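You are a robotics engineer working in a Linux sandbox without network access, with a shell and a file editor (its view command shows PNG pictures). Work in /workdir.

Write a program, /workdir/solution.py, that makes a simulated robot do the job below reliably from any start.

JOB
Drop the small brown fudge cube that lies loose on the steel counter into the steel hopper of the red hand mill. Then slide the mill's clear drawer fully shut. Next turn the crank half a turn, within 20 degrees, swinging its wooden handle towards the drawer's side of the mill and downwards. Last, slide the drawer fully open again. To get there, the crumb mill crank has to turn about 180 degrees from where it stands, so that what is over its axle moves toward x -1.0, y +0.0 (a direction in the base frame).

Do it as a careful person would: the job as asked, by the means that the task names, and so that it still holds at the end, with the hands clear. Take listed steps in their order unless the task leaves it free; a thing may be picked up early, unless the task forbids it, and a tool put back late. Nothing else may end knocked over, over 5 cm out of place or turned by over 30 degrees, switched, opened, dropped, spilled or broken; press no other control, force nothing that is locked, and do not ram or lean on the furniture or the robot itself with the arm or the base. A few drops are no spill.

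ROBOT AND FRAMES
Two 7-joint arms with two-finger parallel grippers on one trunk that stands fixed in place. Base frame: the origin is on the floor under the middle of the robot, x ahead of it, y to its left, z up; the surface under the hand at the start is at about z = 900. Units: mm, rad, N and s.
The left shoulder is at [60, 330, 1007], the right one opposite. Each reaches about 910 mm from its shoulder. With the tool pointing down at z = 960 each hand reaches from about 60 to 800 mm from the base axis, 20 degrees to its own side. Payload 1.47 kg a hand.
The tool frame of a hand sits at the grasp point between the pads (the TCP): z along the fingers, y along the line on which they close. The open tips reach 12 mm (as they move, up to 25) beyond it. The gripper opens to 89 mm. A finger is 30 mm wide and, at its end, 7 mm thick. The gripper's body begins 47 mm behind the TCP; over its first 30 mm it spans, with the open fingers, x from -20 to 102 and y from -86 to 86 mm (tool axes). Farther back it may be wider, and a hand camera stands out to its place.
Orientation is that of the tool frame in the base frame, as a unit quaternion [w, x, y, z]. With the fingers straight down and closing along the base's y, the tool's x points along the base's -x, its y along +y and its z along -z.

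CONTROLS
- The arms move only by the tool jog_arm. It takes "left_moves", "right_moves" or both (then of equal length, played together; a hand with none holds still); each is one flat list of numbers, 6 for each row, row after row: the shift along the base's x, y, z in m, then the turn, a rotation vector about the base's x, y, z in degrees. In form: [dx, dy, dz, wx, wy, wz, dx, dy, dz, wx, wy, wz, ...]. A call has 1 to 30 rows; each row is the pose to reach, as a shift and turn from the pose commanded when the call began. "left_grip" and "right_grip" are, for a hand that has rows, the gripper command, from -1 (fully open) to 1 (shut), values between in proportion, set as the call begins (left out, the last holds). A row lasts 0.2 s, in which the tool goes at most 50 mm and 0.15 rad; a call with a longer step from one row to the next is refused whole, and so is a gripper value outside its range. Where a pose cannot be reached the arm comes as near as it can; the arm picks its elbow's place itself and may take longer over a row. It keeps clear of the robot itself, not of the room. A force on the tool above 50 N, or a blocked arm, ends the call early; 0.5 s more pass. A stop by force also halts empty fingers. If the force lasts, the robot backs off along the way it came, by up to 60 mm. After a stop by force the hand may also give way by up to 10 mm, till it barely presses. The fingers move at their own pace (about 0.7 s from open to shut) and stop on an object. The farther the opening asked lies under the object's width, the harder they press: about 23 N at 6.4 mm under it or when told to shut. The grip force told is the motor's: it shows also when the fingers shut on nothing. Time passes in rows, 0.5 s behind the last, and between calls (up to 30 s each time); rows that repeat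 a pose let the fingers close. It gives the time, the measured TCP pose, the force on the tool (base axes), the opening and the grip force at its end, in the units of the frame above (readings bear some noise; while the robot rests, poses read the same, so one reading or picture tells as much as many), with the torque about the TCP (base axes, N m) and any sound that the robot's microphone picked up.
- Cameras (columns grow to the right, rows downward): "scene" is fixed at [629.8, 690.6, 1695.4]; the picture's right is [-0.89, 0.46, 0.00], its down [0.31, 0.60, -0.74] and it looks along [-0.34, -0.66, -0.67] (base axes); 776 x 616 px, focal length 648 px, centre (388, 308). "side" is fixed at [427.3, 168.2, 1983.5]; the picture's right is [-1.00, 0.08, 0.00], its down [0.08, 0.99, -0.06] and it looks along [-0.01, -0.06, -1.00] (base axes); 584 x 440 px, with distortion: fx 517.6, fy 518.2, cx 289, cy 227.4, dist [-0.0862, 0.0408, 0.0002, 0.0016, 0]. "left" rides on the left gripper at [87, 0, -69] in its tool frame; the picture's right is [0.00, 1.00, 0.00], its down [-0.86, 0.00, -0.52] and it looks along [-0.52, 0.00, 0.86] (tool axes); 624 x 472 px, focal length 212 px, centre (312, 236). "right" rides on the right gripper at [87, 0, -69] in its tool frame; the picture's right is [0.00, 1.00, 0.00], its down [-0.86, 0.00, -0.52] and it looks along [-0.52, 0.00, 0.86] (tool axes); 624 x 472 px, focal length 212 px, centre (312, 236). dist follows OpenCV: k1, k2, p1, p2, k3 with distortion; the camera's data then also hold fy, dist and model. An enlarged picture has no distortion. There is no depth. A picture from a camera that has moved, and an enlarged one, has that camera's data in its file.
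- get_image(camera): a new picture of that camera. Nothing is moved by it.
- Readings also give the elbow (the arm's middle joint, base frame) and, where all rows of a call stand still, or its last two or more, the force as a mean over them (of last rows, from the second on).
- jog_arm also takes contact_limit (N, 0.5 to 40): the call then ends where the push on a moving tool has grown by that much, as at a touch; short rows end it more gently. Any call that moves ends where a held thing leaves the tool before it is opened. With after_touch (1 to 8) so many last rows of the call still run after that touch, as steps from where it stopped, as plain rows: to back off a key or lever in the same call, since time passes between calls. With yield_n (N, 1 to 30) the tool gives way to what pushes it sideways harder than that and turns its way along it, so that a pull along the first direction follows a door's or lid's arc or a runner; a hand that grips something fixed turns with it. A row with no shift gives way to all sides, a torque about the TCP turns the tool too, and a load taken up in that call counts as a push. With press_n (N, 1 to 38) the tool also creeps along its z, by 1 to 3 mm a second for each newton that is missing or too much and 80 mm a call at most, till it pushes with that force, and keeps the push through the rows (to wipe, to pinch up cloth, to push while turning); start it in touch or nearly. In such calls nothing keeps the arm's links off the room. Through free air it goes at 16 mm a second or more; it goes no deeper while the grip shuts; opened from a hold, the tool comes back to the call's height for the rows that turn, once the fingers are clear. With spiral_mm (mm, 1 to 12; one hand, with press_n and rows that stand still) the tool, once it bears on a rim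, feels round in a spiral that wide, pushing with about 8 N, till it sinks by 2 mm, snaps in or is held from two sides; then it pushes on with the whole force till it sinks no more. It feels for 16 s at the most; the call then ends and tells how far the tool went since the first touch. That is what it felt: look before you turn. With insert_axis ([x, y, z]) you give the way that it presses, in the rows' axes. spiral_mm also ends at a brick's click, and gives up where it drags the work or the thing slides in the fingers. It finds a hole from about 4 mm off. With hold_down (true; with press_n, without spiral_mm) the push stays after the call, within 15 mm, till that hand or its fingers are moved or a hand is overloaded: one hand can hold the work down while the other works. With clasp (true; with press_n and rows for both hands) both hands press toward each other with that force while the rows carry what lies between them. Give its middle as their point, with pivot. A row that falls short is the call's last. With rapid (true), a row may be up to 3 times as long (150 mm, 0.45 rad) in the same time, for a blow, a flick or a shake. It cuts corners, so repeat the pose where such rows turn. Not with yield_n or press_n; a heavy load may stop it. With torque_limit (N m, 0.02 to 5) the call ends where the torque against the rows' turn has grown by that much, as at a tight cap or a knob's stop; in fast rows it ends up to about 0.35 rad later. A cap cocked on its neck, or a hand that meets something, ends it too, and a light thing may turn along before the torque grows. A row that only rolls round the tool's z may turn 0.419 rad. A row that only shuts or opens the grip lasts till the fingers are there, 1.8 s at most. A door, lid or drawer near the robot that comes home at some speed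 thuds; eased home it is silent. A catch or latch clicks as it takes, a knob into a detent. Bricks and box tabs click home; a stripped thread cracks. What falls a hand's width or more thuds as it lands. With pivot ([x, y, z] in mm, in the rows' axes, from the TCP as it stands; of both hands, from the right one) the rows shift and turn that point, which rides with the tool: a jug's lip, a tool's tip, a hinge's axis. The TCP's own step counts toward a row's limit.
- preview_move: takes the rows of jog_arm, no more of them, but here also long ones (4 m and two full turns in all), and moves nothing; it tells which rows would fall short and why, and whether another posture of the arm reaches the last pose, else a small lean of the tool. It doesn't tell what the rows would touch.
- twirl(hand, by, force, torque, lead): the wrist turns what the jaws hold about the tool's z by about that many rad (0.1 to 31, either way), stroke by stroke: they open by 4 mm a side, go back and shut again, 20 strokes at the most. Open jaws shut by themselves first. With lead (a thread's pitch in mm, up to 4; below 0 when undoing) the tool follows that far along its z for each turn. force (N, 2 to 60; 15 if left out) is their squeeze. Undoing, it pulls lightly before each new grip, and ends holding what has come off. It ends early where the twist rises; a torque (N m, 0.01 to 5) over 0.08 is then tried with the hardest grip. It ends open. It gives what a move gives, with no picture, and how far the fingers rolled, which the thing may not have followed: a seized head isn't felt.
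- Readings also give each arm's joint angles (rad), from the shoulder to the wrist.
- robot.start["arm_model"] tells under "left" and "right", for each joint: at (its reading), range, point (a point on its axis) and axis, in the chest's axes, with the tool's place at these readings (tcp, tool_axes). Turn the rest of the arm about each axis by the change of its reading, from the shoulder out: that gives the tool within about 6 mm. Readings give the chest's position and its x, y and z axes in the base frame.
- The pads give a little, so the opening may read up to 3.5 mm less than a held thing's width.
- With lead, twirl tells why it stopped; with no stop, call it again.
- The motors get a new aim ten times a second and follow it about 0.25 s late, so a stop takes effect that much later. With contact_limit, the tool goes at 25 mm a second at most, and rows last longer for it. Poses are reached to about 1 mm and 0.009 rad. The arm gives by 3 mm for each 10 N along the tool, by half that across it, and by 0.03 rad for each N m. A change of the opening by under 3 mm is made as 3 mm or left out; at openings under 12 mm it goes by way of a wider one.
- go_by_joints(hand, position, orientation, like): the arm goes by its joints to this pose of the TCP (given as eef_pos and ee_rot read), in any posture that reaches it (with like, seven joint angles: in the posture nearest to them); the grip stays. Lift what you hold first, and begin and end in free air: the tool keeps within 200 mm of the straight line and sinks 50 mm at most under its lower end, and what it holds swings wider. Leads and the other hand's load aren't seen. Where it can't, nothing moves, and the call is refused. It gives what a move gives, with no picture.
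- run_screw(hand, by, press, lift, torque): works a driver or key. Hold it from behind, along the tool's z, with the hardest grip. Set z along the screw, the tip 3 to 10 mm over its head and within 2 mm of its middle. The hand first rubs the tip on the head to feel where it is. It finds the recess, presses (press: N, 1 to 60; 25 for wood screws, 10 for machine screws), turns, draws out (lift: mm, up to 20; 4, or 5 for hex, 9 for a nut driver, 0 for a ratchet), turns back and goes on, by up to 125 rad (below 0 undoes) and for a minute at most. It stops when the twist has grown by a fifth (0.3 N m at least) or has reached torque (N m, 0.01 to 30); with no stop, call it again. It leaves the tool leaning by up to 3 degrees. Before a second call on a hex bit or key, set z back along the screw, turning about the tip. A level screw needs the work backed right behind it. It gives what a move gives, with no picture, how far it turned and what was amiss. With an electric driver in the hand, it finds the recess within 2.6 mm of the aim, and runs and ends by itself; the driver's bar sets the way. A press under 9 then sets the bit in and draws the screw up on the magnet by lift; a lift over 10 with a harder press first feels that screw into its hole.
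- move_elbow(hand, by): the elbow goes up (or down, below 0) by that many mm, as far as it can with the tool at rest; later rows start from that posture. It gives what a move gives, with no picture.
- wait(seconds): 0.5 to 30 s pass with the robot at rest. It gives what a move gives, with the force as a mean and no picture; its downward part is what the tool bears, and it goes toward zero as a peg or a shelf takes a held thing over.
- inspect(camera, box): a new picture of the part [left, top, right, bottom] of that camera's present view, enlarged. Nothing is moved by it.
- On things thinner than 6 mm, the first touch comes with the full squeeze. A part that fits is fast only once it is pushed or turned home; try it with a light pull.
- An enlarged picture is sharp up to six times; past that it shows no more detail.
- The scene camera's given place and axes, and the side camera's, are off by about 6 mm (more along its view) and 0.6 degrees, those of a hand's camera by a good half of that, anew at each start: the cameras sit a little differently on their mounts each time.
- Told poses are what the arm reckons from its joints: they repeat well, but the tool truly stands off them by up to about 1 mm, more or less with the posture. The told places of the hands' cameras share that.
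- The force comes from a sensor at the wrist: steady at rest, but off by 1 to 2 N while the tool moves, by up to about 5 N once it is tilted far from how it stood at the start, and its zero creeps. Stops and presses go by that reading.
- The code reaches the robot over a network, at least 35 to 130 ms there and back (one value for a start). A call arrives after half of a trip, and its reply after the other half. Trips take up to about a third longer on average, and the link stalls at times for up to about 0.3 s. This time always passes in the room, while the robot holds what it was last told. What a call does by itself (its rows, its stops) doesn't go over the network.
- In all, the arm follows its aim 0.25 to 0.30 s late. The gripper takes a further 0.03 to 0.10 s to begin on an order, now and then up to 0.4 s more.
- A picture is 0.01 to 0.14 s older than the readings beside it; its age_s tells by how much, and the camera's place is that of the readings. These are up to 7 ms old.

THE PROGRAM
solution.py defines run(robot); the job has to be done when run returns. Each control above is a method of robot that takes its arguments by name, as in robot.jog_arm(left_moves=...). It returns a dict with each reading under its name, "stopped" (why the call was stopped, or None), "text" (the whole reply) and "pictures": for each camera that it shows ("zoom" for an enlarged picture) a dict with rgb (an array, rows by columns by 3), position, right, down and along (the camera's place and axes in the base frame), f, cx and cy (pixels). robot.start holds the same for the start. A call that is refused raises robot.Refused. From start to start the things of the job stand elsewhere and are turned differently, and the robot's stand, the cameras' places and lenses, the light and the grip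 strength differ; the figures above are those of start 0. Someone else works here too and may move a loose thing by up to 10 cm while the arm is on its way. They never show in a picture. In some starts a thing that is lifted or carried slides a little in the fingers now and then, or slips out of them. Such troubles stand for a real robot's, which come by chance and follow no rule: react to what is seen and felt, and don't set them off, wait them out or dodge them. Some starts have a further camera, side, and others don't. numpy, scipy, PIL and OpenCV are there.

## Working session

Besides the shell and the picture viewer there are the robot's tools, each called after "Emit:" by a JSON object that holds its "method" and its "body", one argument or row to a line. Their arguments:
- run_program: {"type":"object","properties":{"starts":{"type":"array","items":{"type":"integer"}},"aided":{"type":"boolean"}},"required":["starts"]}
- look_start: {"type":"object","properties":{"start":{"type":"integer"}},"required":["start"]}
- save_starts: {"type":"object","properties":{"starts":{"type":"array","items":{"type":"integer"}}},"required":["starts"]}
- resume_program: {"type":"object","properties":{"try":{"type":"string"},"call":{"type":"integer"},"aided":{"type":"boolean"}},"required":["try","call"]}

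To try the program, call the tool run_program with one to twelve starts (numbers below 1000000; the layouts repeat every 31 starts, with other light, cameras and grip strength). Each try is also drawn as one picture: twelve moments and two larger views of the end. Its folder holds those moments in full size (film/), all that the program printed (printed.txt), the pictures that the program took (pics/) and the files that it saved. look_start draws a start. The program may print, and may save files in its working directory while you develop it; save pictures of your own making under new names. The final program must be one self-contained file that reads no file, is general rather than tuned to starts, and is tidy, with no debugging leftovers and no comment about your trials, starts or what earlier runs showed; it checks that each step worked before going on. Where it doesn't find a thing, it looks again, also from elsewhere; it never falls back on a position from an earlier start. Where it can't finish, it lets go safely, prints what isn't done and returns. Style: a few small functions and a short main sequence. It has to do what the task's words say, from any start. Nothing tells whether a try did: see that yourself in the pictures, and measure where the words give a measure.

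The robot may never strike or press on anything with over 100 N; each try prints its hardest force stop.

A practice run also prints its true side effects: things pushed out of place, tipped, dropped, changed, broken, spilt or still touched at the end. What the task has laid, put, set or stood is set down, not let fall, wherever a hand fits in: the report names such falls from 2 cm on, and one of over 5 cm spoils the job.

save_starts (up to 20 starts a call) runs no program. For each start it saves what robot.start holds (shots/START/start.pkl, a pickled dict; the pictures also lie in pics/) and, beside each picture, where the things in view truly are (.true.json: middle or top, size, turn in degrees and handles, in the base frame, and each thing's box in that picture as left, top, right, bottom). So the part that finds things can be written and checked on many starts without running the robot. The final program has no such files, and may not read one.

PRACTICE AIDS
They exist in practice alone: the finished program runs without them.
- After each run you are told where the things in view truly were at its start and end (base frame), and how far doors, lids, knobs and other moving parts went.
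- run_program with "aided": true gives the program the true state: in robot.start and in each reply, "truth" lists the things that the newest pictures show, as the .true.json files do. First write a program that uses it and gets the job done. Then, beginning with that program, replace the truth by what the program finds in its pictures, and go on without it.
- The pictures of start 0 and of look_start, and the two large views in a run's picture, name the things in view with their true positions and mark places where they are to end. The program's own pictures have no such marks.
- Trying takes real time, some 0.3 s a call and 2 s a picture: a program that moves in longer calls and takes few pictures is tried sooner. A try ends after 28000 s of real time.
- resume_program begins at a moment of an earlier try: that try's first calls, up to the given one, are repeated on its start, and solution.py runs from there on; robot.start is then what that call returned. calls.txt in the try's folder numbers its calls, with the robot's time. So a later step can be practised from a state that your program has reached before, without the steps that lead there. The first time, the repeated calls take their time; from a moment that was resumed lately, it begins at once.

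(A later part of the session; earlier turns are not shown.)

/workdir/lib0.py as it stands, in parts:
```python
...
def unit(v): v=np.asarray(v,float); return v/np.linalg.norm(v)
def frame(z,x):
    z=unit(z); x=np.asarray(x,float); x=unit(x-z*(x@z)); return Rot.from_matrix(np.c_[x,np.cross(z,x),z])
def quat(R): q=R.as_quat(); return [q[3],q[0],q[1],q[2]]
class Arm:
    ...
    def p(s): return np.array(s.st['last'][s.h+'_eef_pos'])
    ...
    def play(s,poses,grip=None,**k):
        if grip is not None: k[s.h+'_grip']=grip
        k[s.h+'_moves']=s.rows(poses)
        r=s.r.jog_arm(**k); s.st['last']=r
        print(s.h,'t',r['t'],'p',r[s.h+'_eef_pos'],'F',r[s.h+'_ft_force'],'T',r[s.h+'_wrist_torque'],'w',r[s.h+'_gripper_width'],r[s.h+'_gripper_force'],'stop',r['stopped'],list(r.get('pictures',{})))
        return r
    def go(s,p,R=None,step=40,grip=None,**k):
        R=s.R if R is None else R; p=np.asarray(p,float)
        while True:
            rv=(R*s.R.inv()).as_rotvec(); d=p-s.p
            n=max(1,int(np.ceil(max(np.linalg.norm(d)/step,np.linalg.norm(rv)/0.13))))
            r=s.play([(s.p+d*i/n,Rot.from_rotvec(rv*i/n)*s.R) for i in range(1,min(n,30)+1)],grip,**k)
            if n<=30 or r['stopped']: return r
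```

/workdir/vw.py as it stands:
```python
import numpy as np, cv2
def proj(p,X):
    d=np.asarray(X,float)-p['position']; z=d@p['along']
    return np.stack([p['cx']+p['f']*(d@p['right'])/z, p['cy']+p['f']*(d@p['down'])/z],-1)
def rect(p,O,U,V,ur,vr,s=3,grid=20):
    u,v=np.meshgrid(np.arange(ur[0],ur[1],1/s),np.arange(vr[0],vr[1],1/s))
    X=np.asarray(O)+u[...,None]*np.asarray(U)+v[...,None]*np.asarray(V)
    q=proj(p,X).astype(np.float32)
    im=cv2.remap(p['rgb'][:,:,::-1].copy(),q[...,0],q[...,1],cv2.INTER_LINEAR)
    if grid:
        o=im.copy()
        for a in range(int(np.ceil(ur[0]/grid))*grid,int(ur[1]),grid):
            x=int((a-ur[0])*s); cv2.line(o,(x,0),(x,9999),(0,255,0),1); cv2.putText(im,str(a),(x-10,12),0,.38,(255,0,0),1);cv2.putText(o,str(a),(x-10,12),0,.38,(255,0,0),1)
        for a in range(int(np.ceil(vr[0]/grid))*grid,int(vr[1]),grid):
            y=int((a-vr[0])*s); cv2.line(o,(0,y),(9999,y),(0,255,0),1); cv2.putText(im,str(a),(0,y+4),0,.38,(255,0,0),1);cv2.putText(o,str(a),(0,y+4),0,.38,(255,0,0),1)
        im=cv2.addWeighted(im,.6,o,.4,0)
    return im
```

Emit:
{"method": "resume_program", "body": {
  "try": "runs/005_start0",
  "call": 36,
  "aided": true
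}}

```text
start 0: the program ran to its end; ended at 90 s after 23 calls; force stops 0; side effects: none; picture: runs/008_start0/film.png
truly, at the start (base frame, mm): fudge piece middle [360.0, 363.0, 908.0], turned 171.0 degrees; crumb mill hopper top [530.0, 120.0, 1065.0], turned -90.0 degrees; crumb mill drawer middle [426.0, 120.0, 939.0], slid to 90.0 (shut 0.0, open 90.0); crumb mill crank middle [530.0, 107.0, 1036.0], turned to 0.0 degrees (shut 0.0, open 360.0); crumb mill middle [530.0, 120.0, 1017.0], turned -90.0 degrees
truly, at the end (base frame, mm): fudge piece middle [520.0, 118.0, 1070.0], turned 90.0 degrees; crumb mill hopper top [533.0, 120.0, 1065.0], turned -90.0 degrees; crumb mill drawer middle [518.0, 120.0, 939.0], slid to 1.6 (shut 0.0, open 90.0); crumb mill crank middle [534.0, 106.0, 1024.0], turned to 182.9 degrees (shut 0.0, open 360.0); juice beaker middle [428.0, -250.0, 937.0], turned -180.0 degrees; crumb mill middle [533.0, 120.0, 1017.0], turned -90.0 degrees; lemon half middle [750.0, -140.0, 928.0], turned -180.0 degrees; cookie middle [751.0, 64.0, 909.0], turned 180.0 degrees; cookie middle [751.0, 132.0, 909.0], turned 180.0 degrees; lemon half middle [835.0, -140.0, 928.0], turned -180.0 degrees; yellow prep board middle [830.0, -180.0, 906.0], turned -180.0 degrees; cookie middle [819.0, 64.0, 909.0], turned 180.0 degrees; orange half middle [835.0, -225.0, 931.0], turned -180.0 degrees; citrus press middle [590.0, -440.0, 1007.0], turned -90.0 degrees; whisk drawer middle [538.0, -322.0, 715.0], slid to 0.0 (shut 0.0, open 595.0); cookie middle [751.0, 200.0, 909.0], turned 180.0 degrees
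truly, parts that move: crumb mill drawer slides from 0 (shut) to 90 (open) mm: 90 at the start, 1.5 to 90 on the way, 1.6 at the end; crumb mill crank turns from 0 (shut) to 360 (open) degrees: 0 at the start, -0.8 to 182.9 on the way, 182.9 at the end; citrus press lever turns from 80 (shut) to 0 (open) degrees: 80 at the start, 80 to 80 on the way, 80 at the end; induction plate heat dial turns from 210 (shut) to 0 (open) degrees: 210 at the start, 210 to 210 on the way, 210 at the end; whisk drawer slides from 0 (shut) to 595 (open) mm: 0 at the start, 0 to 0 on the way, 0 at the end
right t 48.3 p [561.6, -87.3, 1178.4] F [0.3, -0.1, -0.6] T [0.06, 0.04, 0.06] w 42.4 0.0 stop None []
right t 50.4 p [535.6, -22.1, 1106.4] F [0.3, -0.3, -0.1] T [0.06, 0.03, 0.07] w 42.4 0.0 stop None []
right t 52.0 p [535.3, -22.6, 1106.9] F [0.4, 0.8, 2.1] T [0.07, 0.12, 0.01] w 20.9 22.3 stop None []
right t 55.6 p [481.6, -22.1, 1088.1] F [-2.7, 2.2, 4.8] T [0.37, 0.01, -0.08] w 20.9 23.0 stop None []
right t 57.9 p [481.4, -22.1, 1088.0] F [0.1, -0.1, 0.0] T [0.03, 0.0, 0.05] w 41.6 0.1 stop None []
    [('piece', [519.0, 118.0, 1070.0]), ('mill drawer', 1.5), ('mill crank', 42.2), ('mill', [533.0, 120.0, 1017.0])]
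right t 60.4 p [487.8, -24.2, 1083.4] F [-0.3, 0.2, -0.3] T [0.04, -0.02, 0.02] w 41.6 0.2 stop None []
right t 62.0 p [485.6, -23.5, 1083.9] F [-3.4, -0.9, 2.7] T [0.06, 0.17, 0.07] w 20.9 22.5 stop None []
right t 65.7 p [461.4, -23.5, 1035.7] F [-7.2, -1.0, 0.3] T [0.28, 0.08, -0.24] w 20.9 22.6 stop None []
right t 67.5 p [461.3, -23.5, 1035.3] F [0.1, -0.4, -0.2] T [0.09, 0.0, 0.06] w 42.4 0.1 stop None []
    [('piece', [519.0, 118.0, 1070.0]), ('mill drawer', 1.5), ('mill crank', 87.1), ('mill', [533.0, 120.0, 1017.0])]
right t 70.2 p [467.3, -23.0, 1037.1] F [-0.1, -0.2, 0.1] T [0.03, -0.02, 0.02] w 42.4 0.1 stop None []
right t 71.8 p [464.5, -23.1, 1036.2] F [-2.5, 0.7, -0.3] T [0.05, 0.1, 0.07] w 20.9 22.6 stop None []
right t 75.5 p [481.6, -23.5, 984.7] F [-4.3, 0.1, 0.1] T [0.03, 0.05, -0.07] w 20.4 23.2 stop None []
right t 77.7 p [481.6, -23.5, 984.7] F [0.0, 0.0, 0.1] T [0.01, 0.0, 0.04] w 42.0 0.0 stop None []
    [('piece', [519.0, 118.0, 1070.0]), ('mill drawer', 1.6), ('mill crank', 135.6), ('mill', [533.0, 120.0, 1017.0])]
right t 80.2 p [488.7, -23.4, 989.8] F [0.1, -0.2, -0.5] T [0.07, 0.0, 0.04] w 42.0 0.1 stop None []
right t 81.9 p [488.1, -23.0, 989.2] F [-0.7, 0.3, -0.2] T [0.02, 0.06, -0.01] w 20.4 23.1 stop None []
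right t 85.5 p [532.3, -23.4, 969.5] F [-1.6, -0.6, 3.3] T [0.2, 0.07, 0.07] w 20.4 23.1 stop None []
right t 87.5 p [532.3, -23.4, 969.6] F [0.0, 0.1, 0.0] T [0.03, -0.01, 0.04] w 42.0 0.1 stop None []
    [('piece', [520.0, 118.0, 1070.0]), ('mill drawer', 1.6), ('mill crank', 182.9), ('mill', [533.0, 120.0, 1017.0])]
right t 89.7 p [500.2, -87.4, 1036.0] F [0.0, 0.0, 0.1] T [0.03, 0.0, 0.04] w 42.0 0.0 stop None []
    [('piece', [520.0, 118.0, 1070.0]), ('mill drawer', 1.6), ('mill crank', 182.9), ('mill', [533.0, 120.0, 1017.0])]
```

```bash
cd /workdir; cat > data.py <<'E'
import pickle, json, glob, numpy as np
def load(i):
    s=pickle.load(open(f'shots/{i}/start.pkl','rb')); T={}
    for f in glob.glob(f'shots/{i}/pics/*.true.json'):
        for t in json.load(open(f))['things']: T[t['name']]=t
    M=np.array(T['crumb mill drawer']['handles'][0])+[190,0,-50]
    return s,M,np.array(T['fudge piece']['centre']),T['fudge piece']['yaw']
E
cat > t2.py <<'E'
from data import *; from vw import *
rows=[]
for cam in ('scene','side','left','right'):
    row=[]
    for i in range(21):
        s,M,F,y=load(i); p=s['pictures'][cam]
        row.append(rect(p,F,[0,1,0],[1,0,0],(-45,45),(-45,45),.9,0))
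    rows.append(np.hstack(row))
rows.append(np.hstack([np.zeros_like(r) for r in row]))
cv2.imwrite('v/a.png',np.vstack(rows[:4]))
for i in range(21):
    s,M,F,y=load(i); print(i,(F-M)[:2],y%90,[(c,np.round(p['f']),'dist' in p) for c,p in s['pictures'].items() if c in('left','scene')]) if i<4 else 0
E
python3 t2.py
```

```text
0 [-170.  243.] 81.0 [('scene', np.float64(648.0), False), ('left', np.float64(212.0), False)]
1 [-194.  180.] 64.0 [('scene', np.float64(691.0), False), ('left', np.float64(212.0), False)]
2 [ 27. 150.] 50.0 [('scene', np.float64(697.0), False), ('left', np.float64(212.0), False)]
3 [-154.  103.] 56.0 [('scene', np.float64(786.0), False), ('left', np.float64(212.0), False)]
```

View /workdir/v/a.png

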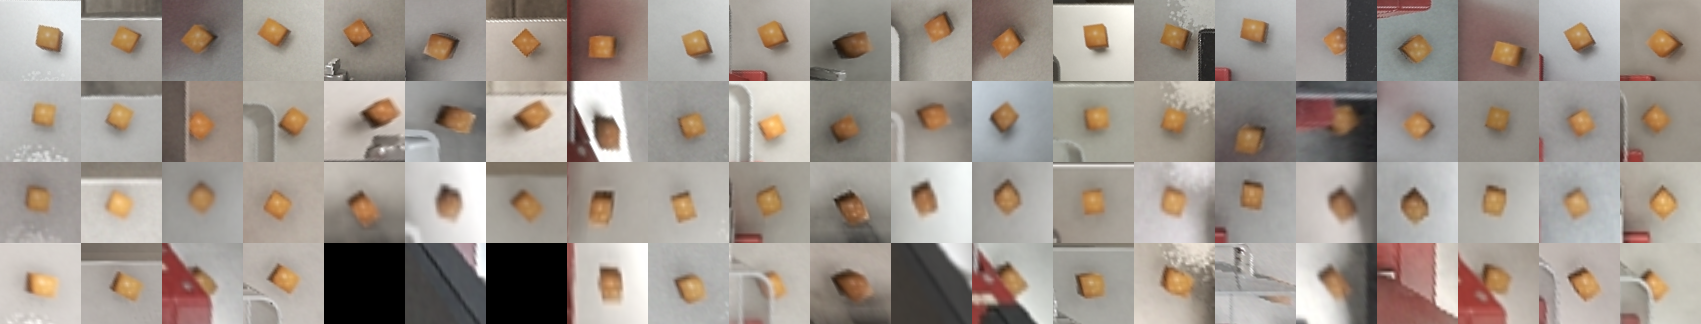

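```bash
cd /workdir; cat > ex2.py <<'E'
def run(robot):
    st={'last':robot.start}; L=Arm(robot,'left',st); Rr=Arm(robot,'right',st)
    C=robot.start['pictures']['scene']
    pics=[]
    def snap(cam,box=None):
        r=robot.get_image(camera=cam) if box is None else robot.inspect(camera=cam,box=box)
        for k,p in r['pictures'].items(): pics.append((cam,p,L.p,L.R.as_matrix(),st['last']['left_gripper_width']))
        return r
    r=robot.go_by_joints(hand='right',position=[300,-330,1300],orientation=quat(frame([0,0,-1],[0,1,0])),like=[0,-.3,0,1.2,0,2.2,-1.57]); st['last']=r; print(r['text'])
    P=np.array([450,330,1230.]); ray=unit(P-C['position'])
    z=unit(C['down']-ray*(ray@C['down'])); 
    box=[170,120,610,470]
    L.go(P,frame([0,0,-1],[0,-1,0]))
    R=frame(z,ray)
    L.go(P,R,grip=1-38/44.4); L.go(P,R); snap('scene',box)
    L.play([(L.p,L.R)]*3,1); snap('scene',box)
    pickle.dump(pics,open('ex2.pkl','wb'))
E
cat lib0.py ex2.py > solution.py
```

```text
(no output)
```

Emit:
{"method": "run_program", "body": {
  "starts": [0],
  "aided": true
}}

```text
start 0: the program ran to its end; ended at 10 s after 7 calls; force stops 0; side effects: none; picture: runs/009_start0/film.png
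truly, at the start (base frame, mm): fudge piece middle [360.0, 363.0, 908.0], turned 171.0 degrees; crumb mill hopper top [530.0, 120.0, 1065.0], turned -90.0 degrees; crumb mill drawer middle [426.0, 120.0, 939.0], slid to 90.0 (shut 0.0, open 90.0); crumb mill crank middle [530.0, 107.0, 1036.0], turned to 0.0 degrees (shut 0.0, open 360.0); crumb mill middle [530.0, 120.0, 1017.0], turned -90.0 degrees
truly, at the end (base frame, mm): fudge piece middle [360.0, 363.0, 908.0], turned 171.0 degrees; crumb mill hopper top [530.0, 120.0, 1065.0], turned -90.0 degrees; crumb mill drawer middle [426.0, 120.0, 939.0], slid to 90.0 (shut 0.0, open 90.0); crumb mill crank middle [530.0, 107.0, 1036.0], turned to 0.0 degrees (shut 0.0, open 360.0); induction plate heat dial middle [489.0, 440.0, 937.0], turned to 210.0 degrees (shut 210.0, open 0.0); crumb mill middle [530.0, 120.0, 1017.0], turned -90.0 degrees; citrus press lever middle [665.0, -440.0, 1280.0], turned to 80.0 degrees (shut 80.0, open 0.0); juice beaker middle [428.0, -250.0, 937.0], turned -180.0 degrees; induction plate middle [665.0, 520.0, 932.0], turned -90.0 degrees
truly, parts that move: crumb mill drawer slides from 0 (shut) to 90 (open) mm: 90 at the start, 90 to 90 on the way, 90 at the end; crumb mill crank turns from 0 (shut) to 360 (open) degrees: 0 at the start, 0 to 0 on the way, 0 at the end; citrus press lever turns from 80 (shut) to 0 (open) degrees: 80 at the start, 80 to 80 on the way, 80 at the end; induction plate heat dial turns from 210 (shut) to 0 (open) degrees: 210 at the start, 210 to 210 on the way, 210 at the end
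t: 1.7
left_eef_pos: [239.3, 212.6, 1330.1]
left_ee_rot: [0.0, 0.0, 1.0, 0.0]
left_ft_force: [0.2, -0.3, -0.1]
left_wrist_torque: [0.04, 0.01, 0.0]
left_gripper_width: 88.8
left_gripper_force: 0.1
left_joint angles: [0.93, -0.435, -0.162, 1.286, -0.091, 2.283, -2.417]
left_elbow: [20.9, 396.0, 1295.0]
right_eef_pos: [299.4, -330.0, 1299.8]
right_ee_rot: [-0.001, 0.708, 0.706, 0.0]
right_ft_force: [-0.2, -0.1, 0.2]
right_wrist_torque: [0.04, -0.03, 0.01]
right_gripper_width: 88.8
right_gripper_force: 0.0
right_joint angles: [0.059, -0.449, -0.031, 1.438, -0.014, 2.154, -1.546]
right_elbow: [-20.0, -336.0, 1294.0]
chest position: [-0.0, -0.0, 1007.0]
chest axes: [[1.0, -0.0002, -0.0001], [0.0002, 1.0, 0.0], [0.0001, 0.0, 1.0]]
left t 4.9 p [449.8, 330.3, 1229.3] F [-0.4, -0.2, 0.1] T [0.03, -0.06, 0.0] w 88.8 0.1 stop None []
left t 7.1 p [450.1, 329.7, 1230.9] F [-0.9, 0.2, -1.9] T [0.23, -0.15, -0.21] w 37.7 0.0 stop None []
left t 8.0 p [450.9, 330.6, 1229.6] F [-0.7, 0.1, -2.2] T [0.26, -0.16, -0.18] w 37.7 0.1 stop None []
left t 9.7 p [450.6, 330.5, 1229.6] F [-0.7, -0.2, -2.1] T [0.27, -0.14, -0.17] w 0.0 18.7 stop None []
```

```bash
cd /workdir; python3 -c "
import pickle
from vw import *
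P=pickle.load(open('runs/009_start0/ex2.pkl','rb'))
o=[]
for i,ax in ((0,1),(1,1)):
    c,p,t,R,w=P[i]; o.append(rect(p,t,R[:,ax],R[:,2],(-110,110),(-200,40),3))
cv2.imwrite('v/a.png',np.hstack(o))
"
```

```text
(no output)
```

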